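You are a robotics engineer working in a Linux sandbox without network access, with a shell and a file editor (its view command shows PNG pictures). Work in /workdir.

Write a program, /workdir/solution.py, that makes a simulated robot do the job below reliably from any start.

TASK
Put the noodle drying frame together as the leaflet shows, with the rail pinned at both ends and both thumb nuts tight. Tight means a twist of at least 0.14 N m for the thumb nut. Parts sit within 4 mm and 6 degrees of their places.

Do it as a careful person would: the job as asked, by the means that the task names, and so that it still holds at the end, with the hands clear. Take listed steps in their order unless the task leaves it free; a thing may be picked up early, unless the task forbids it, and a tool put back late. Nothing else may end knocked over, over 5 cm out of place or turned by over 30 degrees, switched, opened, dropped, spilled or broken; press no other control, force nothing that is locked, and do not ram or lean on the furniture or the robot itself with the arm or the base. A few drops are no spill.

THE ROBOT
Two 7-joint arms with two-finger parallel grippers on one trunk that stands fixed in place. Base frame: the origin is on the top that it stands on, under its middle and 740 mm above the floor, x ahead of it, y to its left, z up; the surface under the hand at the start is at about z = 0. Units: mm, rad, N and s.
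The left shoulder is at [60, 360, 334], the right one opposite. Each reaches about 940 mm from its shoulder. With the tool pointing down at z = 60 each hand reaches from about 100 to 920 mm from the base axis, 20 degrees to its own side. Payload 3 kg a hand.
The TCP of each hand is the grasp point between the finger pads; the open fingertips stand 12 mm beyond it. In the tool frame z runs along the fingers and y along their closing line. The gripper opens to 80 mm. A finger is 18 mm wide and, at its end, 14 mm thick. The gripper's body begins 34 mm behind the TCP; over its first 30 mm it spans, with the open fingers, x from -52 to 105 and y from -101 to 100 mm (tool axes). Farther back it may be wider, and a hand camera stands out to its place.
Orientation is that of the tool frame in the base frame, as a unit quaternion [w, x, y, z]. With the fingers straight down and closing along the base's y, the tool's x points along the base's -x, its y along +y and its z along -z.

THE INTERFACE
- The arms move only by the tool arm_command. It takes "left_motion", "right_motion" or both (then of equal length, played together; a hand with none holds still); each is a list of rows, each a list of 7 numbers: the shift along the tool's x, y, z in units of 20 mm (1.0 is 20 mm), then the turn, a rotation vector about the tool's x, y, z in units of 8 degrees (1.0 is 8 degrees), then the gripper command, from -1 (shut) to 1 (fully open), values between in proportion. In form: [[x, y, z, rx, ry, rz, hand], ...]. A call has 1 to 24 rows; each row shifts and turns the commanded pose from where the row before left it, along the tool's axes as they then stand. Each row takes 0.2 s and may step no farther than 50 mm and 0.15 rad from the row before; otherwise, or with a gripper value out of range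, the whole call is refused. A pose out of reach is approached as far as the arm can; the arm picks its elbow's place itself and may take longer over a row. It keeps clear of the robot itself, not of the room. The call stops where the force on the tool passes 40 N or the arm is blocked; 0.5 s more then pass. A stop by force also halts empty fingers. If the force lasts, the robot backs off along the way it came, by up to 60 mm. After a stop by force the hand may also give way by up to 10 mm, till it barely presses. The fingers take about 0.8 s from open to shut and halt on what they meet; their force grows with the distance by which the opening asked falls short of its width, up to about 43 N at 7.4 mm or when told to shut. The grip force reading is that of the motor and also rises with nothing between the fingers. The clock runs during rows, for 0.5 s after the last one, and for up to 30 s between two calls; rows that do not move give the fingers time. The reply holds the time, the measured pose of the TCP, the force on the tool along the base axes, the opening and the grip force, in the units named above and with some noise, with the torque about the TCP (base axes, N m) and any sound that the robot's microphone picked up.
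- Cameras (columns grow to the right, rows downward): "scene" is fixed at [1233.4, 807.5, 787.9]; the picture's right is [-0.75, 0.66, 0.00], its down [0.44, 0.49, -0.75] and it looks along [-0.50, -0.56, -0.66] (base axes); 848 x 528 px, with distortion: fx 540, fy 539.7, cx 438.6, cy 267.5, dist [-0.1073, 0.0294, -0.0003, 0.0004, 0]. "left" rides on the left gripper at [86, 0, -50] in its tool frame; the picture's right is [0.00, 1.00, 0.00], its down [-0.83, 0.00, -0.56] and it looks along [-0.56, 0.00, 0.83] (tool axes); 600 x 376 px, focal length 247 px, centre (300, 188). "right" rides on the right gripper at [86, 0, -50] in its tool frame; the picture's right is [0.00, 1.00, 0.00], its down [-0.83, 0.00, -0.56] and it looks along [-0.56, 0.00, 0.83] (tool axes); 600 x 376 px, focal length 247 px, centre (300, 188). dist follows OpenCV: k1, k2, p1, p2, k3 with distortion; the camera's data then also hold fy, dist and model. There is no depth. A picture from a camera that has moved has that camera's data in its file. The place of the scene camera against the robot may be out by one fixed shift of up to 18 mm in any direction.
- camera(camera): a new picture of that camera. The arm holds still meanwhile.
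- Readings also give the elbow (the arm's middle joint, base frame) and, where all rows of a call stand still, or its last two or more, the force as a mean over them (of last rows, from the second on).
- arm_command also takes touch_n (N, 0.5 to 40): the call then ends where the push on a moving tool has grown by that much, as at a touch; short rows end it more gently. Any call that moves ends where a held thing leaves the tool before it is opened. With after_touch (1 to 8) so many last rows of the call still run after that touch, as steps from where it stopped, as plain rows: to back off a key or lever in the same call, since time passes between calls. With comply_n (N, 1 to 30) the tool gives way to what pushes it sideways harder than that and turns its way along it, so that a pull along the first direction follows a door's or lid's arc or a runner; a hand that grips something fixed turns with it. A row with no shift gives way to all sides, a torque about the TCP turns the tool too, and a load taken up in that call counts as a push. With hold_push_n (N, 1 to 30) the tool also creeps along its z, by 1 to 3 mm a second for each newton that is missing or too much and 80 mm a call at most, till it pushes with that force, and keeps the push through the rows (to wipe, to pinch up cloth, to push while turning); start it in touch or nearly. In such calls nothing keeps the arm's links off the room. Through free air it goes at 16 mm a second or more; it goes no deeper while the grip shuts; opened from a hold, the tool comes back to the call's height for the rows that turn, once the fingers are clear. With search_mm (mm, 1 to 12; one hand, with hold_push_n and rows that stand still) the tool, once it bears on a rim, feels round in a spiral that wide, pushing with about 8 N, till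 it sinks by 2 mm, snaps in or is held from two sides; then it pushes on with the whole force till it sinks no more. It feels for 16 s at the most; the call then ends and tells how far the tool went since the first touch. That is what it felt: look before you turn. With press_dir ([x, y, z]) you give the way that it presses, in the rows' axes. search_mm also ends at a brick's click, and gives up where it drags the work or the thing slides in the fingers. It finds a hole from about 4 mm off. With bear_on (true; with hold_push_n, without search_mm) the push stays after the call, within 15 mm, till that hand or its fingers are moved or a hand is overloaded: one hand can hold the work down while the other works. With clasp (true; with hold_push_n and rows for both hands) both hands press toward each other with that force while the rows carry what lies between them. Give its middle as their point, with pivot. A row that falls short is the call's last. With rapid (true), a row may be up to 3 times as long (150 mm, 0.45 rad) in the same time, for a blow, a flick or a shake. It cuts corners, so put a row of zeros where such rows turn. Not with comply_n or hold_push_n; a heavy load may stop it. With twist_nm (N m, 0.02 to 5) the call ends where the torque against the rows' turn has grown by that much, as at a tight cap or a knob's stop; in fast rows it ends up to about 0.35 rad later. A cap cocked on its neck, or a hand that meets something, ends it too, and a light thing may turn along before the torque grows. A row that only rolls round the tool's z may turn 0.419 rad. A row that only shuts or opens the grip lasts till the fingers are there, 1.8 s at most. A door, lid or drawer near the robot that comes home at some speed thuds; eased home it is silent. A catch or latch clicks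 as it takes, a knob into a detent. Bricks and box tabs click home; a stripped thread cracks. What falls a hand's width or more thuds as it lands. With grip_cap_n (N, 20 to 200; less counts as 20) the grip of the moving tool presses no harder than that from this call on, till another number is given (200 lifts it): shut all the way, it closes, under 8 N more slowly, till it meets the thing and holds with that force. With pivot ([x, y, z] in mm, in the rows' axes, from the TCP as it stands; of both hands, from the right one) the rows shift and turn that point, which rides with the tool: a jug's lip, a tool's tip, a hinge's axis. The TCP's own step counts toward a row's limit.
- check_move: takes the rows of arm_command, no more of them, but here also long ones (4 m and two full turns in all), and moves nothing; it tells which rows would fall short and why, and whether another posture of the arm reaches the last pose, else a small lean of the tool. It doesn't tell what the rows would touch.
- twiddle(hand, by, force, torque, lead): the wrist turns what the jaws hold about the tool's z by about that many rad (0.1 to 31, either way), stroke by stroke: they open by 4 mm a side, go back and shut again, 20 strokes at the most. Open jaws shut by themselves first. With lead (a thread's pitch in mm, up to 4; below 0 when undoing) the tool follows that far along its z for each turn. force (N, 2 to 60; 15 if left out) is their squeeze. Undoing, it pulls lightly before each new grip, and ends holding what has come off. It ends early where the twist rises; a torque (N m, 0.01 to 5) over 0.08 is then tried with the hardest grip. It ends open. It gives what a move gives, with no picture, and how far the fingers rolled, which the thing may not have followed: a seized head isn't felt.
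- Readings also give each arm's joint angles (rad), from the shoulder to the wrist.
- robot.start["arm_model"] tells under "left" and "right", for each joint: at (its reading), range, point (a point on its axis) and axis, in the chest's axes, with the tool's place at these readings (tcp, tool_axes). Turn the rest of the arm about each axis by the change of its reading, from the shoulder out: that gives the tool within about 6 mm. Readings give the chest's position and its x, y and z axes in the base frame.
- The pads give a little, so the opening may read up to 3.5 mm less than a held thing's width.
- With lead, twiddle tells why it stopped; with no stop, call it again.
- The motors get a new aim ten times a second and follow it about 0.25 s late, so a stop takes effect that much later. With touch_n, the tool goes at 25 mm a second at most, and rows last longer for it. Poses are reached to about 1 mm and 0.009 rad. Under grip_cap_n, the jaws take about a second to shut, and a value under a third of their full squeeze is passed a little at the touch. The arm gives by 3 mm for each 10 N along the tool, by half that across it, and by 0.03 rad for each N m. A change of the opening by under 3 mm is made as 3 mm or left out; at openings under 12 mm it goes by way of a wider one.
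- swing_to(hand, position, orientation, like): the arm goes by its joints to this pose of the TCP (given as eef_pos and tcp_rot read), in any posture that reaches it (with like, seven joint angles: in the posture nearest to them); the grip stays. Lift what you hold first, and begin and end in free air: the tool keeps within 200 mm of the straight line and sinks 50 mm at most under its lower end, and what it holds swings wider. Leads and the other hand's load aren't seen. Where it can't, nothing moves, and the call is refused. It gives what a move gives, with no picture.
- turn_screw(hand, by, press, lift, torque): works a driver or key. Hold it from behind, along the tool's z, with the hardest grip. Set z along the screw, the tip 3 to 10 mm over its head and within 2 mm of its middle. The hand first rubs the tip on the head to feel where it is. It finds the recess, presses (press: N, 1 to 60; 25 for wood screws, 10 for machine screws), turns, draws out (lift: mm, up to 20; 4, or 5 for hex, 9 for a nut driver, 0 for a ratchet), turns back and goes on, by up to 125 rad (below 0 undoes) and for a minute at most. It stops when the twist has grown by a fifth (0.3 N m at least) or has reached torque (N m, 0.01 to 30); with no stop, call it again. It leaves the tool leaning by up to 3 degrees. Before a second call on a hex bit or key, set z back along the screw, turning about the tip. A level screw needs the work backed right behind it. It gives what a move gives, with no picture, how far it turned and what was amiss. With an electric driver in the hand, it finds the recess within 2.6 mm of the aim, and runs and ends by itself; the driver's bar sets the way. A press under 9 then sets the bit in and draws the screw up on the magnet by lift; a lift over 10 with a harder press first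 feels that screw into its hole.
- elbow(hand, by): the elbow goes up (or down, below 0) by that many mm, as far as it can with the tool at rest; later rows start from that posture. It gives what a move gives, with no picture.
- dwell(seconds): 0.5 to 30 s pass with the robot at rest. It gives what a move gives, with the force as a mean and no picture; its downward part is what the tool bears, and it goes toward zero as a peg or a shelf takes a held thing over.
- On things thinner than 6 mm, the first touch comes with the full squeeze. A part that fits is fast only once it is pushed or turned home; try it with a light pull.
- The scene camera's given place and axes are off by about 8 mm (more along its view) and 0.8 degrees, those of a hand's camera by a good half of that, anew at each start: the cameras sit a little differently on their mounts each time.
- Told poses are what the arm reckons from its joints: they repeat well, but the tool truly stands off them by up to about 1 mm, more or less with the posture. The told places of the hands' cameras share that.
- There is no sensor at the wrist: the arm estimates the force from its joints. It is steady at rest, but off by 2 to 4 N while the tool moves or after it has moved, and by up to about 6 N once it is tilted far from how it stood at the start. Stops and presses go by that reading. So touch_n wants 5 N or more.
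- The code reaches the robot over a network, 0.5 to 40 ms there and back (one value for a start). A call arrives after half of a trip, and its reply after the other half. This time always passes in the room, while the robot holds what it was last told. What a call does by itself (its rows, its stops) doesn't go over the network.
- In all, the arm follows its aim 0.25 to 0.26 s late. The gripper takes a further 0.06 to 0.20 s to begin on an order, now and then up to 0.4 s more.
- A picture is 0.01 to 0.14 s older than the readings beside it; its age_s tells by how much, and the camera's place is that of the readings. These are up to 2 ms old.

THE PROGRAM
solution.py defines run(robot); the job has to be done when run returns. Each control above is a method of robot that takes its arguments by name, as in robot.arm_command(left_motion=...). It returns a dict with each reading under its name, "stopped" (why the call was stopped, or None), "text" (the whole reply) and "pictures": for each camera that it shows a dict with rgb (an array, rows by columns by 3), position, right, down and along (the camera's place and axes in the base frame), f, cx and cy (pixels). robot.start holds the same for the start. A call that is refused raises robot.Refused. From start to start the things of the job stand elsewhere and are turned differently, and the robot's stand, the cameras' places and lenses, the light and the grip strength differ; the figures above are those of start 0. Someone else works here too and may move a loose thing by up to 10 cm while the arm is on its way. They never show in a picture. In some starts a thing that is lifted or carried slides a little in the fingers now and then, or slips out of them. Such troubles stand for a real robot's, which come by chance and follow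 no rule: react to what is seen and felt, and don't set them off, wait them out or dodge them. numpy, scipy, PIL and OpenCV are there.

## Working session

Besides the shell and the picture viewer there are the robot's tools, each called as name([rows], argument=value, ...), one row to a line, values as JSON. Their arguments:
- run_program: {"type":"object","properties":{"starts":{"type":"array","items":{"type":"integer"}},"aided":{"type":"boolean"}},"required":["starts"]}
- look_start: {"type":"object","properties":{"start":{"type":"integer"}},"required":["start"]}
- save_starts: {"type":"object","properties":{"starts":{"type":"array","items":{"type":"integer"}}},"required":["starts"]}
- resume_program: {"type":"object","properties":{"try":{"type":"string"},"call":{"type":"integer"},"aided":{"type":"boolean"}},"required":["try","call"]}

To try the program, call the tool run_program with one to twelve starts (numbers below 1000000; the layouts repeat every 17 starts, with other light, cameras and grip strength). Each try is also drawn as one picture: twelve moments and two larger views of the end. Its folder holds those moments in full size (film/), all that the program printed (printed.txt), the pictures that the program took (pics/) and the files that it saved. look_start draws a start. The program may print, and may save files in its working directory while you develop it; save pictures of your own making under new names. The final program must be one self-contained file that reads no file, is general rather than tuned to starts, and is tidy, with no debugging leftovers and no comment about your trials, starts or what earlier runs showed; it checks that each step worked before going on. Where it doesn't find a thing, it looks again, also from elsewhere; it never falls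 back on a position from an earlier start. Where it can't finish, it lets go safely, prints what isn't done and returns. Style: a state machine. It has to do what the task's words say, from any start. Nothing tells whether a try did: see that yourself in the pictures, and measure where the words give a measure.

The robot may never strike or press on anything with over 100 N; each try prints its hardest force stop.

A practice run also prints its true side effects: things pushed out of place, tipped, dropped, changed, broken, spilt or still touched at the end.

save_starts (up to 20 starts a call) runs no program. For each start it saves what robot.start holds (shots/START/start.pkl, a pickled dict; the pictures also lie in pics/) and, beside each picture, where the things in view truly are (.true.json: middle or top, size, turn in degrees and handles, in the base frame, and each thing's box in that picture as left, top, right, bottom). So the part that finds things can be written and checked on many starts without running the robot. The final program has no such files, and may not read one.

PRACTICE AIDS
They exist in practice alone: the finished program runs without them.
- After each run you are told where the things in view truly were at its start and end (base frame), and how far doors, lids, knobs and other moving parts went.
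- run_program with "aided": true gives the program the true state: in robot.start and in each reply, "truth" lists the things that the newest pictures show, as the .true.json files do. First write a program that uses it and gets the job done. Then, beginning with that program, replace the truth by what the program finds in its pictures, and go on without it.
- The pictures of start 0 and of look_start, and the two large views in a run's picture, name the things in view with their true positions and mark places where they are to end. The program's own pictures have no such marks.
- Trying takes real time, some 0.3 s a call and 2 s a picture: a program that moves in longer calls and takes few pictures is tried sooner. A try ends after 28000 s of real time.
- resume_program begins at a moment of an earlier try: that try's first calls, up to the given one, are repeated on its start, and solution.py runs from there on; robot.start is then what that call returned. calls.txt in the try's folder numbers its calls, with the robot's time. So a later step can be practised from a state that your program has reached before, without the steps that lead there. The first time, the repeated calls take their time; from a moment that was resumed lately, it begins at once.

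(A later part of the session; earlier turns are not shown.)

run_program(starts=[114,115,116,117,118,119,120,121,122,123,124,125], aided=true)

```text
start 114: the program ran to its end; ended at 1198 s after 638 calls; force stops 0; side effects: none; picture: runs/043_start114/film.png
truly, at the start (base frame, mm): frame plank middle [573.0, 166.0, 14.0], turned -102.0 degrees; frame upright middle [693.0, 375.0, 8.0], turned 9.0 degrees; notched arm middle [702.0, 519.0, 11.0], turned 88.0 degrees; locking pin middle [777.0, 228.0, 24.0], turned -174.0 degrees; frame upright middle [690.0, 448.0, 8.0], turned 3.0 degrees; notched arm middle [701.0, 713.0, 11.0], turned 139.0 degrees; locking pin middle [856.0, 272.0, 26.0], turned -103.0 degrees; frame rail middle [712.0, 152.0, 10.0], turned 98.0 degrees; drying rod middle [711.0, -284.0, 16.0], turned -161.0 degrees; drying rod middle [698.0, -247.0, 16.0], turned -161.0 degrees; drying rod middle [683.0, -205.0, 16.0], turned -161.0 degrees; drying rod middle [670.0, -165.0, 16.0], turned -161.0 degrees; drying rod middle [656.0, -125.0, 16.0], turned -161.0 degrees; drying rod middle [643.0, -86.0, 16.0], turned -161.0 degrees; thumb nut middle [825.0, 0.0, 8.0], turned -94.0 degrees; thumb nut middle [778.0, 141.0, 8.0], turned -17.0 degrees
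truly, at the end (base frame, mm): frame plank middle [575.0, 165.0, 14.0], turned -102.0 degrees; frame upright middle [599.0, 277.0, 118.0], turned -103.0 degrees; notched arm middle [600.0, 277.0, 209.0], turned 78.0 degrees; locking pin middle [604.0, 295.0, 101.0], turned 175.0 degrees; frame upright middle [551.0, 52.0, 118.0], turned -102.0 degrees; notched arm middle [551.0, 52.0, 209.0], turned 78.0 degrees; locking pin middle [548.0, 34.0, 101.0], turned 49.0 degrees; frame rail middle [576.0, 164.0, 97.0], turned 78.0 degrees; drying rod middle [606.0, 158.0, 217.0], turned -102.0 degrees; drying rod middle [544.0, 172.0, 217.0], turned -102.0 degrees; drying rod middle [636.0, 152.0, 217.0], turned 78.0 degrees; drying rod middle [485.0, 183.0, 217.0], turned -102.0 degrees; drying rod middle [515.0, 176.0, 217.0], turned -102.0 degrees; drying rod middle [666.0, 145.0, 217.0], turned -102.0 degrees; thumb nut middle [551.0, 52.0, 228.0], turned 164.0 degrees; thumb nut middle [599.0, 277.0, 228.0], turned 0.0 degrees
The frame is together.

start 115: the program ran to its end; ended at 892 s after 504 calls; force stops 0; side effects: none; picture: runs/043_start115/film.png
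truly, at the start (base frame, mm): frame plank middle [636.0, 103.0, 14.0], turned 81.0 degrees; frame upright middle [772.0, 321.0, 8.0], turned 11.0 degrees; notched arm middle [612.0, 532.0, 11.0], turned -92.0 degrees; locking pin middle [757.0, 119.0, 24.0], turned -170.0 degrees; frame upright middle [716.0, 415.0, 8.0], turned -5.0 degrees; notched arm middle [735.0, 643.0, 11.0], turned -64.0 degrees; locking pin middle [752.0, 237.0, 24.0], turned -6.0 degrees; frame rail middle [800.0, 100.0, 10.0], turned 90.0 degrees; drying rod middle [681.0, -325.0, 16.0], turned 172.0 degrees; drying rod middle [687.0, -286.0, 16.0], turned 172.0 degrees; drying rod middle [693.0, -242.0, 16.0], turned 172.0 degrees; drying rod middle [699.0, -201.0, 16.0], turned 172.0 degrees; drying rod middle [705.0, -159.0, 16.0], turned 172.0 degrees; drying rod middle [711.0, -118.0, 16.0], turned 172.0 degrees; thumb nut middle [854.0, -29.0, 8.0], turned -12.0 degrees; thumb nut middle [893.0, 72.0, 8.0], turned 74.0 degrees
truly, at the end (base frame, mm): frame plank middle [637.0, 103.0, 14.0], turned 81.0 degrees; frame upright middle [618.0, -11.0, 118.0], turned -99.0 degrees; notched arm middle [618.0, -11.0, 209.0], turned -99.0 degrees; locking pin middle [614.0, -32.0, 101.0], turned 14.0 degrees; frame upright middle [655.0, 217.0, 118.0], turned -99.0 degrees; notched arm middle [655.0, 217.0, 209.0], turned -99.0 degrees; frame rail middle [636.0, 101.0, 97.0], turned 81.0 degrees; drying rod middle [681.0, -325.0, 16.0], turned 172.0 degrees; drying rod middle [687.0, -286.0, 16.0], turned 172.0 degrees; drying rod middle [693.0, -242.0, 16.0], turned 172.0 degrees; drying rod middle [699.0, -201.0, 16.0], turned 172.0 degrees; drying rod middle [705.0, -159.0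, 16.0], turned 172.0 degrees; drying rod middle [711.0, -118.0, 16.0], turned 172.0 degrees; thumb nut middle [618.0, -11.0, 228.0], turned -83.0 degrees; thumb nut middle [888.0, 107.0, 8.0], turned -60.0 degrees
Trouble: the nut has slipped out of the fingers.
Trouble: no nut can be taken to its place.
Trouble: no nut can be taken to its place.
Trouble: no nut can be taken to its place.
Trouble: no nut can be taken to its place.
Trouble: no nut can be taken to its place.
Trouble: no nut can be taken to its place.
Trouble: no nut can be taken to its place.
Trouble: no nut can be taken to its place.
Trouble: no nut can be taken to its place.
Not done: nut, rod, rod, rod, rod, rod, rod

start 116: the program ran to its end; ended at 1363 s after 737 calls; force stops 0; side effects: none; picture: runs/043_start116/film.png
truly, at the start (base frame, mm): frame plank middle [582.0, 142.0, 14.0], turned 92.0 degrees; frame upright middle [734.0, 365.0, 8.0], turned -7.0 degrees; notched arm middle [568.0, 539.0, 11.0], turned 92.0 degrees; locking pin middle [885.0, 132.0, 24.0], turned -113.0 degrees; frame upright middle [658.0, 458.0, 8.0], turned 0.0 degrees; notched arm middle [617.0, 662.0, 11.0], turned 99.0 degrees; locking pin middle [751.0, 210.0, 24.0], turned -61.0 degrees; frame rail middle [687.0, 142.0, 10.0], turned 90.0 degrees; drying rod middle [706.0, -294.0, 16.0], turned -175.0 degrees; drying rod middle [702.0, -255.0, 16.0], turned -175.0 degrees; drying rod middle [698.0, -211.0, 16.0], turned -175.0 degrees; drying rod middle [694.0, -169.0, 16.0], turned -175.0 degrees; drying rod middle [690.0, -127.0, 16.0], turned -175.0 degrees; drying rod middle [686.0, -85.0, 16.0], turned -175.0 degrees; thumb nut middle [776.0, 14.0, 8.0], turned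 101.0 degrees; thumb nut middle [849.0, 68.0, 8.0], turned -87.0 degrees
truly, at the end (base frame, mm): frame plank middle [583.0, 142.0, 14.0], turned 92.0 degrees; frame upright middle [587.0, 27.0, 118.0], turned -88.0 degrees; notched arm middle [588.0, 27.0, 209.0], turned 92.0 degrees; locking pin middle [589.0, 10.0, 101.0], turned 23.0 degrees; frame upright middle [578.0, 257.0, 118.0], turned -88.0 degrees; notched arm middle [579.0, 257.0, 209.0], turned 92.0 degrees; locking pin middle [578.0, 277.0, 101.0], turned -54.0 degrees; frame rail middle [583.0, 143.0, 97.0], turned 92.0 degrees; drying rod middle [551.0, 140.0, 217.0], turned -88.0 degrees; drying rod middle [676.0, 146.0, 217.0], turned -88.0 degrees; drying rod middle [615.0, 142.0, 217.0], turned -88.0 degrees; drying rod middle [646.0, 145.0, 217.0], turned -88.0 degrees; drying rod middle [521.0, 138.0, 217.0], turned -88.0 degrees; drying rod middle [491.0, 137.0, 217.0], turned 92.0 degrees; thumb nut middle [587.0, 27.0, 228.0], turned 178.0 degrees; thumb nut middle [578.0, 257.0, 228.0], turned 9.0 degrees
Trouble: the nut does not get tight.
The frame is together.

start 117: the program ran to its end; ended at 1326 s after 696 calls; force stops 0; side effects: none; picture: runs/043_start117/film.png
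truly, at the start (base frame, mm): frame plank middle [567.0, 77.0, 14.0], turned 83.0 degrees; frame upright middle [690.0, 277.0, 8.0], turned 5.0 degrees; notched arm middle [714.0, 439.0, 11.0], turned 88.0 degrees; locking pin middle [801.0, 123.0, 26.0], turned 63.0 degrees; frame upright middle [742.0, 365.0, 8.0], turned 5.0 degrees; notched arm middle [754.0, 504.0, 11.0], turned 99.0 degrees; locking pin middle [832.0, 279.0, 24.0], turned -2.0 degrees; frame rail middle [724.0, 66.0, 10.0], turned 90.0 degrees; drying rod middle [694.0, -350.0, 16.0], turned 177.0 degrees; drying rod middle [696.0, -310.0, 16.0], turned 177.0 degrees; drying rod middle [698.0, -266.0, 16.0], turned 177.0 degrees; drying rod middle [701.0, -224.0, 16.0], turned 177.0 degrees; drying rod middle [703.0, -182.0, 16.0], turned 177.0 degrees; drying rod middle [706.0, -140.0, 16.0], turned 177.0 degrees; thumb nut middle [827.0, -57.0, 8.0], turned -59.0 degrees; thumb nut middle [773.0, -54.0, 8.0], turned -119.0 degrees
truly, at the end (base frame, mm): frame plank middle [570.0, 77.0, 14.0], turned 83.0 degrees; frame upright middle [556.0, -37.0, 118.0], turned -97.0 degrees; notched arm middle [585.0, 192.0, 209.0], turned 83.0 degrees; locking pin middle [554.0, -54.0, 101.0], turned -131.0 degrees; frame upright middle [585.0, 192.0, 118.0], turned -97.0 degrees; notched arm middle [556.0, -37.0, 209.0], turned 83.0 degrees; locking pin middle [587.0, 212.0, 101.0], turned -39.0 degrees; frame rail middle [570.0, 79.0, 97.0], turned 83.0 degrees; drying rod middle [632.0, 70.0, 217.0], turned -97.0 degrees; drying rod middle [602.0, 74.0, 217.0], turned -97.0 degrees; drying rod middle [662.0, 65.0, 217.0], turned -97.0 degrees; drying rod middle [539.0, 82.0, 217.0], turned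 -97.0 degrees; drying rod middle [479.0, 89.0, 217.0], turned 83.0 degrees; drying rod middle [509.0, 86.0, 217.0], turned -97.0 degrees; thumb nut middle [585.0, 192.0, 228.0], turned -18.0 degrees; thumb nut middle [556.0, -37.0, 228.0], turned -159.0 degrees
Trouble: something has been moved.
The frame is together.

start 118: the program ran to its end; ended at 1268 s after 662 calls; force stops 0; side effects: none; picture: runs/043_start118/film.png
truly, at the start (base frame, mm): frame plank middle [597.0, 170.0, 14.0], turned 77.0 degrees; frame upright middle [739.0, 376.0, 8.0], turned 6.0 degrees; notched arm middle [730.0, 539.0, 11.0], turned 92.0 degrees; locking pin middle [787.0, 90.0, 24.0], turned -112.0 degrees; frame upright middle [675.0, 454.0, 8.0], turned 5.0 degrees; notched arm middle [742.0, 645.0, 11.0], turned 120.0 degrees; locking pin middle [803.0, 301.0, 24.0], turned 145.0 degrees; frame rail middle [750.0, 150.0, 10.0], turned 90.0 degrees; drying rod middle [649.0, -326.0, 16.0], turned 178.0 degrees; drying rod middle [650.0, -286.0, 16.0], turned 178.0 degrees; drying rod middle [652.0, -242.0, 16.0], turned 178.0 degrees; drying rod middle [653.0, -200.0, 16.0], turned 178.0 degrees; drying rod middle [655.0, -158.0, 16.0], turned 178.0 degrees; drying rod middle [656.0, -116.0, 16.0], turned 178.0 degrees; thumb nut middle [723.0, -43.0, 8.0], turned -82.0 degrees; thumb nut middle [836.0, 60.0, 8.0], turned 5.0 degrees
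truly, at the end (base frame, mm): frame plank middle [600.0, 168.0, 14.0], turned 76.0 degrees; frame upright middle [573.0, 56.0, 118.0], turned -104.0 degrees; notched arm middle [627.0, 280.0, 209.0], turned 76.0 degrees; locking pin middle [568.0, 39.0, 101.0], turned -96.0 degrees; frame upright middle [627.0, 280.0, 118.0], turned -104.0 degrees; notched arm middle [573.0, 56.0, 209.0], turned 76.0 degrees; locking pin middle [632.0, 298.0, 101.0], turned 116.0 degrees; frame rail middle [600.0, 168.0, 97.0], turned 76.0 degrees; drying rod middle [540.0, 182.0, 217.0], turned -104.0 degrees; drying rod middle [511.0, 190.0, 217.0], turned 76.0 degrees; drying rod middle [631.0, 161.0, 217.0], turned -103.0 degrees; drying rod middle [569.0, 176.0, 217.0], turned 76.0 degrees; drying rod middle [690.0, 145.0, 217.0], turned -104.0 degrees; drying rod middle [660.0, 152.0, 217.0], turned 76.0 degrees; thumb nut middle [573.0, 56.0, 228.0], turned -106.0 degrees; thumb nut middle [627.0, 280.0, 228.0], turned 67.0 degrees
The frame is together.

start 119: the program ran to its end; ended at 1372 s after 733 calls; force stops 0; side effects: none; picture: runs/043_start119/film.png
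truly, at the start (base frame, mm): frame plank middle [641.0, 121.0, 14.0], turned 84.0 degrees; frame upright middle [718.0, 329.0, 8.0], turned 1.0 degrees; notched arm middle [669.0, 643.0, 11.0], turned 90.0 degrees; locking pin middle [787.0, 139.0, 9.0], turned -140.0 degrees; frame upright middle [710.0, 417.0, 8.0], turned 14.0 degrees; notched arm middle [657.0, 548.0, 11.0], turned 70.0 degrees; locking pin middle [833.0, 271.0, 24.0], turned -141.0 degrees; frame rail middle [750.0, 127.0, 10.0], turned 87.0 degrees; drying rod middle [611.0, -346.0, 16.0], turned 167.0 degrees; drying rod middle [620.0, -307.0, 16.0], turned 167.0 degrees; drying rod middle [631.0, -264.0, 16.0], turned 167.0 degrees; drying rod middle [640.0, -223.0, 16.0], turned 167.0 degrees; drying rod middle [650.0, -182.0, 16.0], turned 167.0 degrees; drying rod middle [659.0, -141.0, 16.0], turned 167.0 degrees; thumb nut middle [870.0, 23.0, 8.0], turned 16.0 degrees; thumb nut middle [838.0, 87.0, 8.0], turned 0.0 degrees
truly, at the end (base frame, mm): frame plank middle [643.0, 120.0, 14.0], turned 84.0 degrees; frame upright middle [655.0, 235.0, 118.0], turned -96.0 degrees; notched arm middle [655.0, 235.0, 209.0], turned 84.0 degrees; frame upright middle [631.0, 5.0, 118.0], turned -96.0 degrees; notched arm middle [631.0, 5.0, 209.0], turned 84.0 degrees; locking pin middle [628.0, -13.0, 101.0], turned 13.0 degrees; frame rail middle [643.0, 120.0, 97.0], turned 84.0 degrees; drying rod middle [675.0, 115.0, 217.0], turned -96.0 degrees; drying rod middle [611.0, 123.0, 217.0], turned -96.0 degrees; drying rod middle [582.0, 126.0, 217.0], turned -96.0 degrees; drying rod middle [552.0, 130.0, 217.0], turned -96.0 degrees; drying rod middle [735.0, 109.0, 217.0], turned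 -96.0 degrees; drying rod middle [705.0, 113.0, 217.0], turned 84.0 degrees; thumb nut middle [655.0, 235.0, 228.0], turned 128.0 degrees; thumb nut middle [631.0, 5.0, 228.0], turned 8.0 degrees
Trouble: something has been moved.
The frame is together.

start 120: the program ran to its end; ended at 1453 s after 789 calls; force stops 0; side effects: none; picture: runs/043_start120/film.png
truly, at the start (base frame, mm): frame plank middle [630.0, 128.0, 14.0], turned 84.0 degrees; frame upright middle [630.0, 364.0, 8.0], turned -6.0 degrees; notched arm middle [683.0, 531.0, 11.0], turned 98.0 degrees; locking pin middle [844.0, 123.0, 24.0], turned -23.0 degrees; frame upright middle [736.0, 450.0, 8.0], turned 1.0 degrees; notched arm middle [718.0, 643.0, 11.0], turned -103.0 degrees; locking pin middle [831.0, 294.0, 24.0], turned -75.0 degrees; frame rail middle [751.0, 101.0, 10.0], turned 87.0 degrees; drying rod middle [587.0, -319.0, 16.0], turned 179.0 degrees; drying rod middle [588.0, -279.0, 16.0], turned 179.0 degrees; drying rod middle [589.0, -235.0, 16.0], turned 179.0 degrees; drying rod middle [590.0, -193.0, 16.0], turned 179.0 degrees; drying rod middle [591.0, -151.0, 16.0], turned 179.0 degrees; drying rod middle [592.0, -109.0, 16.0], turned 179.0 degrees; thumb nut middle [836.0, -82.0, 8.0], turned 78.0 degrees; thumb nut middle [801.0, 71.0, 8.0], turned -14.0 degrees
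truly, at the end (base frame, mm): frame plank middle [632.0, 128.0, 14.0], turned 84.0 degrees; frame upright middle [620.0, 14.0, 118.0], turned -96.0 degrees; notched arm middle [644.0, 243.0, 209.0], turned 84.0 degrees; locking pin middle [618.0, -6.0, 101.0], turned -18.0 degrees; frame upright middle [643.0, 242.0, 118.0], turned -96.0 degrees; notched arm middle [620.0, 13.0, 209.0], turned -96.0 degrees; frame rail middle [631.0, 127.0, 97.0], turned 84.0 degrees; drying rod middle [540.0, 138.0, 217.0], turned -96.0 degrees; drying rod middle [570.0, 134.0, 217.0], turned -96.0 degrees; drying rod middle [600.0, 132.0, 217.0], turned -96.0 degrees; drying rod middle [694.0, 122.0, 217.0], turned -96.0 degrees; drying rod middle [664.0, 123.0, 217.0], turned -96.0 degrees; drying rod middle [723.0, 119.0, 217.0], turned -96.0 degrees; thumb nut middle [620.0, 14.0, 228.0], turned -15.0 degrees; thumb nut middle [643.0, 242.0, 228.0], turned 56.0 degrees
Trouble: the fingers missed the nut.
Trouble: the upright has slipped out of the fingers.
Trouble: the arm does not get to its place.
Trouble: the arm does not sit in the fingers as it should.
The frame is together.

start 121: the program ran to its end; ended at 1220 s after 628 calls; force stops 0; side effects: none; picture: runs/043_start121/film.png
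truly, at the start (base frame, mm): frame plank middle [645.0, 156.0, 14.0], turned 82.0 degrees; frame upright middle [691.0, 377.0, 8.0], turned 0.0 degrees; notched arm middle [739.0, 521.0, 11.0], turned -87.0 degrees; locking pin middle [817.0, 202.0, 26.0], turned 90.0 degrees; frame upright middle [690.0, 448.0, 8.0], turned 3.0 degrees; notched arm middle [617.0, 631.0, 11.0], turned 87.0 degrees; locking pin middle [850.0, 311.0, 24.0], turned 171.0 degrees; frame rail middle [762.0, 149.0, 10.0], turned 87.0 degrees; drying rod middle [691.0, -308.0, 16.0], turned 175.0 degrees; drying rod middle [694.0, -268.0, 16.0], turned 175.0 degrees; drying rod middle [699.0, -224.0, 16.0], turned 175.0 degrees; drying rod middle [703.0, -183.0, 16.0], turned 175.0 degrees; drying rod middle [707.0, -141.0, 16.0], turned 175.0 degrees; drying rod middle [711.0, -99.0, 16.0], turned 175.0 degrees; thumb nut middle [747.0, -43.0, 8.0], turned -110.0 degrees; thumb nut middle [833.0, 67.0, 8.0], turned -143.0 degrees
truly, at the end (base frame, mm): frame plank middle [646.0, 154.0, 14.0], turned 83.0 degrees; frame upright middle [661.0, 268.0, 118.0], turned -98.0 degrees; notched arm middle [661.0, 268.0, 209.0], turned -98.0 degrees; locking pin middle [629.0, 22.0, 101.0], turned -104.0 degrees; frame upright middle [632.0, 40.0, 118.0], turned -98.0 degrees; notched arm middle [631.0, 40.0, 209.0], turned 82.0 degrees; locking pin middle [664.0, 288.0, 101.0], turned 134.0 degrees; frame rail middle [647.0, 156.0, 97.0], turned 83.0 degrees; drying rod middle [678.0, 150.0, 217.0], turned -98.0 degrees; drying rod middle [738.0, 142.0, 217.0], turned -98.0 degrees; drying rod middle [586.0, 163.0, 217.0], turned -97.0 degrees; drying rod middle [615.0, 158.0, 217.0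], turned -97.0 degrees; drying rod middle [708.0, 146.0, 217.0], turned -97.0 degrees; drying rod middle [555.0, 166.0, 217.0], turned -97.0 degrees; thumb nut middle [632.0, 40.0, 228.0], turned -110.0 degrees; thumb nut middle [661.0, 268.0, 228.0], turned -16.0 degrees
The frame is together.

start 122: the program ran to its end; ended at 1173 s after 606 calls; force stops 0; side effects: none; picture: runs/043_start122/film.png
truly, at the start (base frame, mm): frame plank middle [563.0, 115.0, 14.0], turned -94.0 degrees; frame upright middle [735.0, 324.0, 8.0], turned 4.0 degrees; notched arm middle [648.0, 491.0, 11.0], turned 81.0 degrees; locking pin middle [811.0, 72.0, 24.0], turned -95.0 degrees; frame upright middle [705.0, 407.0, 8.0], turned -1.0 degrees; notched arm middle [736.0, 644.0, 11.0], turned -25.0 degrees; locking pin middle [807.0, 256.0, 24.0], turned 110.0 degrees; frame rail middle [729.0, 111.0, 10.0], turned -94.0 degrees; drying rod middle [635.0, -354.0, 16.0], turned 167.0 degrees; drying rod middle [643.0, -315.0, 16.0], turned 167.0 degrees; drying rod middle [653.0, -272.0, 16.0], turned 167.0 degrees; drying rod middle [662.0, -231.0, 16.0], turned 167.0 degrees; drying rod middle [671.0, -190.0, 16.0], turned 167.0 degrees; drying rod middle [681.0, -149.0, 16.0], turned 167.0 degrees; thumb nut middle [814.0, -42.0, 8.0], turned 158.0 degrees; thumb nut middle [830.0, 15.0, 8.0], turned -40.0 degrees
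truly, at the end (base frame, mm): frame plank middle [564.0, 115.0, 14.0], turned -94.0 degrees; frame upright middle [573.0, 230.0, 118.0], turned -94.0 degrees; notched arm middle [573.0, 230.0, 209.0], turned 85.0 degrees; locking pin middle [575.0, 248.0, 101.0], turned -134.0 degrees; frame upright middle [555.0, 0.0, 118.0], turned -94.0 degrees; notched arm middle [555.0, 0.0, 209.0], turned -95.0 degrees; locking pin middle [554.0, -19.0, 101.0], turned -90.0 degrees; frame rail middle [564.0, 114.0, 97.0], turned -95.0 degrees; drying rod middle [627.0, 110.0, 217.0], turned -94.0 degrees; drying rod middle [503.0, 119.0, 217.0], turned -95.0 degrees; drying rod middle [656.0, 108.0, 217.0], turned -94.0 degrees; drying rod middle [533.0, 118.0, 217.0], turned -95.0 degrees; drying rod middle [597.0, 113.0, 217.0], turned -94.0 degrees; drying rod middle [472.0, 122.0, 217.0], turned -95.0 degrees; thumb nut middle [555.0, 0.0, 228.0], turned 33.0 degrees; thumb nut middle [573.0, 230.0, 228.0], turned -118.0 degrees
The frame is together.

start 123: the program ran to its end; ended at 1746 s after 1376 calls; force stops 0; side effects: nr pin2 on the floor; picture: runs/043_start123/film.png
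truly, at the start (base frame, mm): frame plank middle [385.0, -127.0, 14.0], turned -84.0 degrees; frame upright middle [439.0, 116.0, 8.0], turned 13.0 degrees; notched arm middle [420.0, 272.0, 11.0], turned 90.0 degrees; locking pin middle [519.0, 45.0, 24.0], turned -21.0 degrees; frame upright middle [447.0, 207.0, 8.0], turned 6.0 degrees; notched arm middle [288.0, 415.0, 11.0], turned 105.0 degrees; locking pin middle [598.0, 114.0, 24.0], turned -104.0 degrees; frame rail middle [502.0, -160.0, 10.0], turned 90.0 degrees; drying rod middle [425.0, -568.0, 16.0], turned -179.0 degrees; drying rod middle [424.0, -529.0, 16.0], turned -179.0 degrees; drying rod middle [423.0, -485.0, 16.0], turned -179.0 degrees; drying rod middle [422.0, -443.0, 16.0], turned -179.0 degrees; drying rod middle [421.0, -401.0, 16.0], turned -179.0 degrees; drying rod middle [420.0, -359.0, 16.0], turned -179.0 degrees; thumb nut middle [583.0, -216.0, 8.0], turned 2.0 degrees; thumb nut middle [584.0, -148.0, 8.0], turned -72.0 degrees
truly, at the end (base frame, mm): frame plank middle [385.0, -126.0, 14.0], turned -84.0 degrees; frame upright middle [398.0, -240.0, 118.0], turned 96.0 degrees; notched arm middle [420.0, 272.0, 11.0], turned 90.0 degrees; frame upright middle [374.0, -12.0, 118.0], turned -84.0 degrees; notched arm middle [445.0, 374.0, 11.0], turned 90.0 degrees; locking pin middle [1287.0, 146.0, -731.0], turned -87.0 degrees; frame rail middle [385.0, -126.0, 97.0], turned 96.0 degrees; drying rod middle [425.0, -568.0, 16.0], turned -179.0 degrees; drying rod middle [424.0, -529.0, 16.0], turned -179.0 degrees; drying rod middle [423.0, -485.0, 16.0], turned -179.0 degrees; drying rod middle [422.0, -443.0, 16.0], turned -179.0 degrees; drying rod middle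 [421.0, -401.0, 16.0], turned -179.0 degrees; drying rod middle [420.0, -359.0, 16.0], turned -179.0 degrees; thumb nut middle [480.0, -632.0, 8.0], turned -58.0 degrees; thumb nut middle [552.0, 480.0, 8.0], turned 9.0 degrees
Trouble: something has been moved.
Trouble: something has been moved.
Trouble: the upright has slipped out of the fingers.
Trouble: no pin can be taken to its place.
Trouble: no pin can be taken to its place.
Trouble: no pin can be taken to its place.
Trouble: no pin can be taken to its place.
Trouble: no pin can be taken to its place.
Trouble: no pin can be taken to its place.
Trouble: no pin can be taken to its place.
Trouble: no pin can be taken to its place.
Trouble: no pin can be taken to its place.
Not done: pin, arm, arm, nut, nut, rod, rod, rod, rod, rod, rod

start 124: the program ran to its end; ended at 1282 s after 673 calls; force stops 0; side effects: none; picture: runs/043_start124/film.png
truly, at the start (base frame, mm): frame plank middle [591.0, 135.0, 14.0], turned 104.0 degrees; frame upright middle [687.0, 360.0, 8.0], turned 9.0 degrees; notched arm middle [843.0, 459.0, 11.0], turned -176.0 degrees; locking pin middle [777.0, 270.0, 24.0], turned 166.0 degrees; frame upright middle [660.0, 474.0, 8.0], turned 0.0 degrees; notched arm middle [631.0, 707.0, 11.0], turned -165.0 degrees; locking pin middle [879.0, 316.0, 24.0], turned -168.0 degrees; frame rail middle [726.0, 143.0, 10.0], turned 87.0 degrees; drying rod middle [646.0, -307.0, 16.0], turned 169.0 degrees; drying rod middle [654.0, -268.0, 16.0], turned 169.0 degrees; drying rod middle [662.0, -225.0, 16.0], turned 169.0 degrees; drying rod middle [671.0, -183.0, 16.0], turned 169.0 degrees; drying rod middle [679.0, -142.0, 16.0], turned 169.0 degrees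; drying rod middle [687.0, -101.0, 16.0], turned 169.0 degrees; thumb nut middle [778.0, 138.0, 8.0], turned -87.0 degrees; thumb nut middle [803.0, 59.0, 8.0], turned 100.0 degrees
truly, at the end (base frame, mm): frame plank middle [592.0, 136.0, 14.0], turned 104.0 degrees; frame upright middle [620.0, 24.0, 118.0], turned -76.0 degrees; notched arm middle [621.0, 24.0, 209.0], turned 104.0 degrees; locking pin middle [558.0, 264.0, 101.0], turned 180.0 degrees; frame upright middle [563.0, 247.0, 118.0], turned -76.0 degrees; notched arm middle [563.0, 247.0, 209.0], turned 104.0 degrees; locking pin middle [625.0, 5.0, 101.0], turned 82.0 degrees; frame rail middle [592.0, 134.0, 97.0], turned 105.0 degrees; drying rod middle [652.0, 148.0, 217.0], turned -76.0 degrees; drying rod middle [561.0, 126.0, 217.0], turned -75.0 degrees; drying rod middle [532.0, 117.0, 217.0], turned -75.0 degrees; drying rod middle [623.0, 143.0, 217.0], turned 104.0 degrees; drying rod middle [680.0, 159.0, 217.0], turned 105.0 degrees; drying rod middle [503.0, 111.0, 217.0], turned -76.0 degrees; thumb nut middle [563.0, 247.0, 228.0], turned -74.0 degrees; thumb nut middle [620.0, 24.0, 228.0], turned 161.0 degrees
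Trouble: something has been moved.
The frame is together.

start 125: the program ran to its end; ended at 1253 s after 670 calls; force stops 0; side effects: none; picture: runs/043_start125/film.png
truly, at the start (base frame, mm): frame plank middle [643.0, 164.0, 14.0], turned 97.0 degrees; frame upright middle [672.0, 366.0, 8.0], turned 5.0 degrees; notched arm middle [682.0, 545.0, 11.0], turned 95.0 degrees; locking pin middle [860.0, 127.0, 24.0], turned 61.0 degrees; frame upright middle [703.0, 453.0, 8.0], turned -3.0 degrees; notched arm middle [523.0, 675.0, 11.0], turned -136.0 degrees; locking pin middle [813.0, 303.0, 24.0], turned 20.0 degrees; frame rail middle [755.0, 142.0, 10.0], turned 89.0 degrees; drying rod middle [657.0, -324.0, 16.0], turned 178.0 degrees; drying rod middle [659.0, -284.0, 16.0], turned 178.0 degrees; drying rod middle [661.0, -240.0, 16.0], turned 178.0 degrees; drying rod middle [663.0, -198.0, 16.0], turned 178.0 degrees; drying rod middle [665.0, -156.0, 16.0], turned 178.0 degrees; drying rod middle [666.0, -114.0, 16.0], turned 178.0 degrees; thumb nut middle [822.0, -23.0, 8.0], turned 51.0 degrees; thumb nut middle [806.0, 98.0, 8.0], turned 103.0 degrees
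truly, at the end (base frame, mm): frame plank middle [643.0, 165.0, 14.0], turned 97.0 degrees; frame upright middle [629.0, 279.0, 118.0], turned -82.0 degrees; notched arm middle [658.0, 50.0, 209.0], turned 97.0 degrees; locking pin middle [660.0, 31.0, 101.0], turned 113.0 degrees; frame upright middle [658.0, 51.0, 118.0], turned -83.0 degrees; notched arm middle [629.0, 280.0, 209.0], turned 97.0 degrees; locking pin middle [627.0, 297.0, 101.0], turned -14.0 degrees; frame rail middle [643.0, 164.0, 97.0], turned 97.0 degrees; drying rod middle [676.0, 169.0, 217.0], turned -83.0 degrees; drying rod middle [582.0, 157.0, 217.0], turned -83.0 degrees; drying rod middle [612.0, 162.0, 217.0], turned -83.0 degrees; drying rod middle [553.0, 152.0, 217.0], turned -83.0 degrees; drying rod middle [705.0, 174.0, 217.0], turned -83.0 degrees; drying rod middle [735.0, 178.0, 217.0], turned -83.0 degrees; thumb nut middle [658.0, 51.0, 228.0], turned -34.0 degrees; thumb nut middle [629.0, 279.0, 228.0], turned 171.0 degrees
The frame is together.
```

```bash
cd /workdir; grep JUDGE runs/043*/log.txt | cut -c1-230; grep -n "STATE\|PLAN\|TROUBLE\|CHECKPOINT\|FETCH\|SEEK\|GONE\|SLID" runs/043_start123/log.txt | cut -c1-200 | awk 'NR<=110' | grep -v "STATE \(choose\|pick\|join\|recover\|inspect\)"
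```

```text
runs/043_start114/log.txt:JUDGE upright 1.6 0.7 | rail 1.5 | pin 1.6 1.0 | arm 1.7 0.5 | nut 1.5 0.5 | rod 1.1 2.0 0.5 0.5 0.4 1.3 t 1197.5 yaw [-1, 0] [0] [0, 0] [0, 0, 0, 0, 0, 0]
runs/043_start115/log.txt:JUDGE upright 1.1 0.8 | rail 2.3 | pin 3.4 1.7 | arm 1.0 0.6 | nut 1.0 231.6 | rod 288.6 291.8 297.9 320.2 334.4 350.6 t 891.9 yaw [0, 0] [0] [0, 0] [-89, -89, -89, -89, -89, -89]
runs/043_start116/log.txt:JUDGE upright 1.1 1.4 | rail 1.1 | pin 2.4 1.2 | arm 1.3 0.9 | nut 0.9 1.3 | rod 1.3 1.3 1.1 0.9 1.8 1.8 t 1363.0 yaw [0, 0] [0] [0, 0] [0, 0, 0, 0, 0, 0]
runs/043_start117/log.txt:JUDGE upright 1.2 1.0 | rail 2.1 | pin 2.1 2.2 | arm 1.1 0.9 | nut 1.1 0.9 | rod 1.1 0.8 1.0 1.4 1.6 0.9 t 1326.3 yaw [0, 0] [0] [0, 0] [0, 0, 0, 0, 0, 0]
runs/043_start118/log.txt:JUDGE upright 1.3 1.3 | rail 0.5 | pin 1.2 0.7 | arm 1.2 1.2 | nut 1.2 1.2 | rod 1.1 1.0 0.8 0.3 1.0 0.4 t 1267.7 yaw [0, 0] [0] [0, 0] [0, 0, 1, 0, 0, 0]
runs/043_start119/log.txt:JUDGE upright 0.6 0.6 | rail 0.5 | pin 1.1 1.7 | arm 0.4 0.4 | nut 0.4 0.4 | rod 1.5 0.7 1.7 0.4 0.8 0.7 t 1372.2 yaw [0, 0] [0] [0, 0] [0, 0, 0, 0, 0, 0]
runs/043_start120/log.txt:JUDGE upright 1.5 1.8 | rail 1.5 | pin 0.9 2.3 | arm 0.4 0.4 | nut 1.4 1.8 | rod 0.8 0.6 1.7 0.7 0.6 0.7 t 1453.1 yaw [0, 0] [0] [0, 0] [0, 0, 0, 0, 0, 0]
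runs/043_start121/log.txt:JUDGE upright 1.2 1.5 | rail 2.3 | pin 1.3 2.0 | arm 1.4 1.4 | nut 1.1 1.4 | rod 1.1 0.7 0.3 0.8 2.1 0.9 t 1220.2 yaw [-1, -1] [0] [-1, -1] [-1, -1, 0, 0, 0, 0]
runs/043_start122/log.txt:JUDGE upright 1.3 1.3 | rail 1.1 | pin 1.9 0.9 | arm 1.2 1.2 | nut 1.2 1.2 | rod 0.7 0.9 1.2 1.1 1.3 0.7 t 1173.0 yaw [0, 0] [-1] [-1, -1] [0, -1, 0, -1, 0, -1]
runs/043_start123/log.txt:JUDGE upright 1.8 1.7 | rail 0.5 | pin 1245.5 1282.9 | arm 348.3 550.7 | nut 566.8 455.9 | rod 325.9 317.8 312.3 310.1 313.7 320.0 t 1745.5 yaw [0, 0] [0] [-6, -6] [85, 85, 85, 85, 85, 85]
runs/043_start124/log.txt:JUDGE upright 0.7 1.9 | rail 2.1 | pin 1.2 2.6 | arm 1.1 1.8 | nut 0.6 1.8 | rod 1.5 3.0 0.8 2.3 4.0 2.8 t 1282.3 yaw [0, 0] [1] [0, 0] [0, 1, 1, 0, 1, 0]
runs/043_start125/log.txt:JUDGE upright 1.5 1.2 | rail 1.1 | pin 1.3 1.2 | arm 0.9 0.2 | nut 1.4 1.1 | rod 1.9 1.5 1.3 1.2 0.7 2.2 t 1252.7 yaw [1, 0] [0] [0, 0] [0, 0, 0, 0, 0, 0]
1:STATE survey
66:CHECKPOINT 00 call 50 cpu 16.0
67:FETCH nut 0.7601681890475537 True
68:PLAN nut right 0.71 [ 583.94 -216.33    0.01] [   0.     -0.     16.   -177.27   31.26    0.  ] [ 480. -634.    0.] cpu 32.7
85:STATE relay
100:FETCH nut 0.6970815700311255 True
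101:PLAN nut left 0.54 [ 584.77 -148.21    0.  ] [  -0.     -0.     16.   -173.87   46.59   -0.  ] [552. 482.   0.] cpu 49.9
119:STATE relay
136:FETCH arm 4.60825586221979 False
137:PLAN arm left 3.34 [287.57 416.2    0.01] [   0.    -47.     17.35 -116.4  -116.4   -20.52] [444. 374.   0.] cpu 69.7
151:STATE relay
165:FETCH rail 3.7300214176996715 False
166:PLAN rail right 2.25 [ 502.11 -159.69    9.98] [   0.     -0.      4.52    0.   -180.     -0.  ] [ 408. -706.   10.] cpu 88.5
178:GONE rail [ 497.6  -153.95   10.31    0.01   -0.02   87.35]
179:TROUBLE something has been moved
217:SEEK 497.60180912680676 -153.94553143453794 [('nut', [552.0, 482.0, 0.0, 0.0, 0.0, 0.0], 0.98), ('rail', [470.61, -89.94, 9.99, 128.95, 125.59, -0.0], 0.98)] []
218:FETCH rail inf False
219:PLAN rail right 5.8 [470.61 -89.94   9.99] [ 60.    -0.    -4.51   0.     0.   180.  ] [ 408. -706.   10.] cpu 112.3
233:STATE relay
250:PLAN upright right 2.75 [528.93 131.02   8.05] [  -8.8    -0.     55.   -147.44   -0.01 -103.24] False cpu 128.0
261:GONE block [575.86 -29.6    0.12   0.01   0.02  90.17]
262:TROUBLE something has been moved
294:SEEK 575.8645255715574 -29.602513235327987 [('rail', [408.0, -706.0, 10.0, 0.0, 0.0, 0.0], 0.98), ('block', [575.28, -30.01, 0.01, -0.0, -0.0, 90.05], 0.87)] []
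295:PLAN upright right 2.57 [527.08 130.2    8.8 ] [  -8.35   -0.     55.   -147.41   -0.01 -103.28] False cpu 147.5
315:TROUBLE the upright has slipped out of the fingers
339:GONE pin [596.99 120.39  29.01  -0.    -0.     0.  ]
360:SEEK 596.9883588338511 120.39075916099179 [('block', [575.28, -30.01, 0.01, -0.0, -0.0, 90.05], 0.87), ('upright', [577.66, 113.36, 8.02, 125.82, 3.15, -125.83], 0.95)] ['pin']
375:SEEK 466.98835883385107 -9.609240839008208 [('block', [575.28, -30.01, 0.01, -0.0, -0.0, 90.05], 0.87), ('upright', [577.66, 113.36, 8.02, 125.82, 3.15, -125.83], 0.95)] ['pin']
391:SEEK 466.98835883385107 250.3907591609918 [('block', [575.28, -30.01, 0.01, -0.0, -0.0, 90.05], 0.87), ('upright', [577.66, 113.36, 8.02, 125.82, 3.15, -125.83], 0.95)] ['pin']
401:SEEK 750 170 [('block', [575.28, -30.01, 0.01, -0.0, -0.0, 90.05], 0.87), ('upright', [577.66, 113.36, 8.02, 125.82, 3.15, -125.83], 0.95)] ['pin']
415:SEEK 600 -170 [('block', [575.28, -30.01, 0.01, -0.0, -0.0, 90.05], 0.87), ('upright', [577.66, 113.36, 8.02, 125.82, 3.15, -125.83], 0.95)] ['pin']
428:SEEK 600 500 [('block', [575.28, -30.01, 0.01, -0.0, -0.0, 90.05], 0.87), ('upright', [577.66, 113.36, 8.02, 125.82, 3.15, -125.83], 0.95)] ['pin']
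441:SEEK 600 -500 [('block', [575.28, -30.01, 0.01, -0.0, -0.0, 90.05], 0.87), ('upright', [577.66, 113.36, 8.02, 125.82, 3.15, -125.83], 0.95)] ['pin']
453:SEEK 350 500 [('block', [575.28, -30.01, 0.01, -0.0, -0.0, 90.05], 0.87), ('upright', [577.66, 113.36, 8.02, 125.82, 3.15, -125.83], 0.95)] ['pin']
466:SEEK 350 -500 [('block', [575.28, -30.01, 0.01, -0.0, -0.0, 90.05], 0.87), ('upright', [577.66, 113.36, 8.02, 125.82, 3.15, -125.83], 0.95)] ['pin']
476:SEEK 750 -100 [('block', [575.28, -30.01, 0.01, -0.0, -0.0, 90.05], 0.87), ('upright', [577.66, 113.36, 8.02, 125.82, 3.15, -125.83], 0.95)] ['pin']
477:PLAN upright right 31.6 [537.1  211.49   8.07] [  -8.78   -0.     55.   -147.44   -0.01 -103.24] False cpu 187.4
499:SLID [-48.11  -0.08  27.29  -0.06 109.95   0.07] [-54.36   0.02  27.68   0.04 107.55   0.1 ] 0.3727632711328723 0.936980884184388
519:CHECKPOINT 01 call 318 cpu 188.5
535:SEEK 750 170 [('block', [575.28, -30.01, 0.01, -0.0, -0.0, 90.05], 0.87), ('upright', [577.66, 113.36, 8.02, 125.82, 3.15, -125.83], 0.95)] ['pin']
552:SEEK 600 -170 [('block', [575.28, -30.01, 0.01, -0.0, -0.0, 90.05], 0.87), ('upright', [577.66, 113.36, 8.02, 125.82, 3.15, -125.83], 0.95)] ['pin']
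567:SEEK 600 500 [('block', [575.28, -30.01, 0.01, -0.0, -0.0, 90.05], 0.87), ('upright', [577.66, 113.36, 8.02, 125.82, 3.15, -125.83], 0.95)] ['pin']
580:SEEK 600 -500 [('block', [575.28, -30.01, 0.01, -0.0, -0.0, 90.05], 0.87), ('upright', [577.66, 113.36, 8.02, 125.82, 3.15, -125.83], 0.95)] ['pin']
593:SEEK 350 500 [('block', [575.28, -30.01, 0.01, -0.0, -0.0, 90.05], 0.87), ('upright', [577.66, 113.36, 8.02, 125.82, 3.15, -125.83], 0.95)] ['pin']
607:SEEK 350 -500 [('block', [575.28, -30.01, 0.01, -0.0, -0.0, 90.05], 0.87), ('upright', [577.66, 113.36, 8.02, 125.82, 3.15, -125.83], 0.95)] ['pin']
617:SEEK 750 -100 [('block', [575.28, -30.01, 0.01, -0.0, -0.0, 90.05], 0.87), ('upright', [577.66, 113.36, 8.02, 125.82, 3.15, -125.83], 0.95)] ['pin']
618:PLAN upright left 4.05 [577.66 113.36   8.02] [  -6.48   -0.     15.   -127.28   -0.   -127.28] [529. 158.   8.] cpu 203.4
634:STATE relay
657:SEEK 750 170 [('block', [575.28, -30.01, 0.01, -0.0, -0.0, 90.05], 0.87), ('upright', [529.0, 158.0, 8.0, -127.28, 0.0, 127.28], 0.95)] ['pin']
673:SEEK 600 -170 [('block', [575.28, -30.01, 0.01, -0.0, -0.0, 90.05], 0.87), ('upright', [529.0, 158.0, 8.0, -127.28, 0.0, 127.28], 0.95)] ['pin']
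687:SEEK 600 500 [('block', [575.28, -30.01, 0.01, -0.0, -0.0, 90.05], 0.87), ('upright', [529.0, 158.0, 8.0, -127.28, 0.0, 127.28], 0.95)] ['pin']
701:SEEK 600 -500 [('block', [575.28, -30.01, 0.01, -0.0, -0.0, 90.05], 0.87), ('upright', [529.0, 158.0, 8.0, -127.28, 0.0, 127.28], 0.95)] ['pin']
712:SEEK 350 500 [('block', [575.28, -30.01, 0.01, -0.0, -0.0, 90.05], 0.87), ('upright', [529.0, 158.0, 8.0, -127.28, 0.0, 127.28], 0.95)] ['pin']
725:SEEK 350 -500 [('block', [575.28, -30.01, 0.01, -0.0, -0.0, 90.05], 0.87), ('upright', [529.0, 158.0, 8.0, -127.28, 0.0, 127.28], 0.95)] ['pin']
735:SEEK 750 -100 [('block', [575.28, -30.01, 0.01, -0.0, -0.0, 90.05], 0.87), ('upright', [529.0, 158.0, 8.0, -127.28, 0.0, 127.28], 0.95)] ['pin']
736:PLAN upright right 1.46 [529. 158.   8.] [ -7.88   0.    55.   137.89   0.   115.7 ] False cpu 215.8
779:CHECKPOINT 02 call 472 cpu 217.1
794:SEEK 750 170 [('block', [575.28, -30.01, 0.01, -0.0, -0.0, 90.05], 0.87), ('upright', [-115.52, 0.24, 28.71, -0.11, 0.32, 0.09], 0.95)] ['pin']
810:SEEK 600 -170 [('block', [575.28, -30.01, 0.01, -0.0, -0.0, 90.05], 0.87), ('upright', [-115.52, 0.24, 28.71, -0.11, 0.32, 0.09], 0.95)] ['pin']
825:SEEK 600 500 [('block', [575.28, -30.01, 0.01, -0.0, -0.0, 90.05], 0.87), ('upright', [-115.52, 0.24, 28.71, -0.11, 0.32, 0.09], 0.95)] ['pin']
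839:SEEK 600 -500 [('block', [575.28, -30.01, 0.01, -0.0, -0.0, 90.05], 0.87), ('upright', [-115.52, 0.24, 28.71, -0.11, 0.32, 0.09], 0.95)] ['pin']
850:SEEK 350 500 [('block', [575.28, -30.01, 0.01, -0.0, -0.0, 90.05], 0.87), ('upright', [-115.52, 0.24, 28.71, -0.11, 0.32, 0.09], 0.95)] ['pin']
864:SEEK 350 -500 [('block', [575.28, -30.01, 0.01, -0.0, -0.0, 90.05], 0.87), ('upright', [-115.52, 0.24, 28.71, -0.11, 0.32, 0.09], 0.95)] ['pin']
874:SEEK 750 -100 [('block', [575.28, -30.01, 0.01, -0.0, -0.0, 90.05], 0.87), ('upright', [-115.52, 0.24, 28.71, -0.11, 0.32, 0.09], 0.95)] ['pin']
875:PLAN rail right 2.51 [ 408. -706.   10.] [-140.      0.      7.18    0.    155.      0.  ] False cpu 228.8
1026:CHECKPOINT 03 call 598 cpu 233.6
1040:SEEK 750 170 [('block', [575.28, -30.01, 0.01, -0.0, -0.0, 90.05], 0.87), ('upright', [-115.69, -0.3, 28.76, 0.17, 2.05, -0.05], 0.95)] ['pin']
1055:SEEK 600 -170 [('block', [575.28, -30.01, 0.01, -0.0, -0.0, 90.05], 0.87), ('upright', [-115.69, -0.3, 28.76, 0.17, 2.05, -0.05], 0.95)] ['pin']
1071:SEEK 600 500 [('block', [575.28, -30.01, 0.01, -0.0, -0.0, 90.05], 0.87), ('upright', [-115.69, -0.3, 28.76, 0.17, 2.05, -0.05], 0.95)] ['pin']
1085:SEEK 600 -500 [('block', [575.28, -30.01, 0.01, -0.0, -0.0, 90.05], 0.87), ('upright', [-115.69, -0.3, 28.76, 0.17, 2.05, -0.05], 0.95)] ['pin']
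1099:SEEK 350 500 [('block', [575.28, -30.01, 0.01, -0.0, -0.0, 90.05], 0.87), ('upright', [-115.69, -0.3, 28.76, 0.17, 2.05, -0.05], 0.95)] ['pin']
1112:SEEK 350 -500 [('block', [575.28, -30.01, 0.01, -0.0, -0.0, 90.05], 0.87), ('upright', [-115.69, -0.3, 28.76, 0.17, 2.05, -0.05], 0.95)] ['pin']
1122:SEEK 750 -100 [('block', [575.28, -30.01, 0.01, -0.0, -0.0, 90.05], 0.87), ('upright', [-115.69, -0.3, 28.76, 0.17, 2.05, -0.05], 0.95)] ['pin']
1123:STATE settle
1163:SEEK 750 170 [('block', [575.28, -30.01, 0.01, -0.0, -0.0, 90.05], 0.87), ('upright', [-115.54, -0.14, 28.34, -0.09, 0.51, 0.06], 0.95)] ['pin']
1179:SEEK 600 -170 [('block', [575.28, -30.01, 0.01, -0.0, -0.0, 90.05], 0.87), ('upright', [-115.54, -0.14, 28.34, -0.09, 0.51, 0.06], 0.95)] ['pin']
```

```bash
cd /workdir && sed -n 295,340p runs/043_start123/log.txt | cut -c1-200; ls runs/043_start123/v0[4-6]*
```

```text
PLAN upright right 2.57 [527.08 130.2    8.8 ] [  -8.35   -0.     55.   -147.41   -0.01 -103.28] False cpu 147.5
STATE pick
#187 t=368.2 swing r [608.3, -0.6, 150.4] F[-0.7, -1.6, -5.0] gap 79.9 {'dq': 0.009} 
#188 t=369.6 swing r [577.6, 42.6, 104.2] F[0.3, -0.2, -0.5] gap 79.9 {'dq': 0.01} 
#189 t=371.0 swing r [472.9, 120.9, 72.4] F[0.0, 0.2, 1.4] gap 79.9 {'dq': 0.023} 
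#190 camera right
   = v048r
#191 camera scene
   = v049s
#192 t=372.8 arm_c r [473.1, 121.0, 63.1] F[1.0, 0.2, -0.7] gap 60.1 {'rows': 4} 
#193 t=375.5 arm_c r [473.6, 120.9, 18.3] F[-2.1, -0.8, -1.1] gap 60.1 {'touch_n': 15, 'rows': 11} 
#194 t=377.1 arm_c r [473.6, 120.9, 18.2] F[-2.2, -0.6, -1.2] gap 45.7 {'rows': 2} 
#195 t=378.4 arm_c r [473.5, 120.8, 73.2] F[-2.0, -1.4, -3.6] gap 45.7 {'rows': 4} 
STATE join
#196 camera right
   = v050r
  grip upright 0.99 97
  SWING from [0.564, 0.621, 0.293, 1.986, -0.991, 0.445, 1.504] like [ 0.35  0.52  0.38  1.95 -0.73  0.46  1.18] to [563.  82. 159.] got [0.421, 0.55, 0.349, 1.962, -0.829, 0.459, 1.297]
#197 t=379.8 swing r [536.8, 96.0, 131.2] F[1.3, -1.7, -0.5] gap 0.0 {'dq': 0.118} STOP the held thing left the tool; the 
     heard: thud
TROUBLE the upright has slipped out of the fingers
STATE recover
#198 t=381.3 dwell r [533.2, 98.8, 129.1] F[-1.6, 0.2, -1.6] gap 0.0 {'seconds': 1} 
     heard: thud
#199 t=382.2 arm_c r [533.4, 98.4, 129.1] F[-1.6, 0.2, -1.6] gap 0.0 {'touch_n': 20, 'rows': 2} 
STATE inspect
#200 t=383.8 swing r [553.0, -286.5, 165.1] F[-0.7, -0.3, -2.9] gap 0.0 {'dq': 0.049} 
  SWING from [0.279, 0.195, 0.051, 2.327, -0.937, 0.93, 1.276] like [ 0.37 -0.16 -0.02  2.38 -0.43  1.19  0.54] to [ 482. -278.  279.] got [0.274, -0.159, 0.07, 2.388, -0.424, 1.18, 0.532]
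#201 t=385.5 swing r [481.8, -278.6, 278.4] F[-0.5, -1.4, -2.9] gap 0.0 {'dq': 0.091} 
#202 t=387.2 swing r [375.6, -220.5, 371.3] F[-2.1, -0.9, -1.1] gap 0.0 {'dq': 0.008} 
#203 t=388.9 arm_c r [375.7, -220.5, 371.1] F[-2.2, -0.9, -1.1] gap 79.9 {'rows': 2} 
#204 camera right
   = v051r
#205 t=390.3 swing r [439.3, -209.7, 426.0] F[-2.7, -0.4, -2.9] gap 79.9 {'dq': 0.008} 
  SWING from [0.311, -0.274, 0.021, 2.086, 0.087, 1.641, 0.213] like [ 0.13 -0.03  0.17  1.73  0.09  1.84  0.63] to [ 497. -201.  461.] got [0.269, -0.035, 0.037, 1.733, 0.089, 1.84, 0.628]
#206 t=391.6 swing r [496.7, -201.2, 461.7] F[-2.3, -0.6, -1.8] gap 79.9 {'dq': 0.135} 
#207 t=392.9 swing r [549.1, -212.0, 487.6] F[-1.1, -2.3, -1.6] gap 79.9 {'dq': 0.034} 
#208 t=394.4 swing r [471.3, -18.4, 344.9] F[-2.1, -2.0, -3.5] gap 79.9 {'dq': 0.026} 
#209 camera right
   = v052r
#210 camera scene
   = v053s
  fit plank 1.00/281
LOOSE pin [598.57 113.73  29.    -0.    -0.     0.01] [594.57 119.73  29.    -0.    -0.     0.01]
GONE pin [596.99 120.39  29.01  -0.    -0.     0.  ]
  skew []
runs/043_start123/v040r.pkl
runs/043_start123/v041s.pkl
runs/043_start123/v042r.pkl
runs/043_start123/v043r.pkl
runs/043_start123/v044s.pkl
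runs/043_start123/v045r.pkl
runs/043_start123/v046r.pkl
runs/043_start123/v047s.pkl
runs/043_start123/v048r.pkl
runs/043_start123/v049s.pkl
runs/043_start123/v050r.pkl
runs/043_start123/v051r.pkl
runs/043_start123/v052r.pkl
runs/043_start123/v053s.pkl
runs/043_start123/v054l.pkl
runs/043_start123/v055l.pkl
runs/043_start123/v056s.pkl
runs/043_start123/v057r.pkl
runs/043_start123/v058r.pkl
runs/043_start123/v059s.pkl
runs/043_start123/v060l.pkl
runs/043_start123/v061l.pkl
runs/043_start123/v062s.pkl
runs/043_start123/v063l.pkl
runs/043_start123/v064l.pkl
runs/043_start123/v065s.pkl
runs/043_start123/v066r.pkl
runs/043_start123/v067r.pkl
runs/043_start123/v068s.pkl
runs/043_start123/v069l.pkl
```

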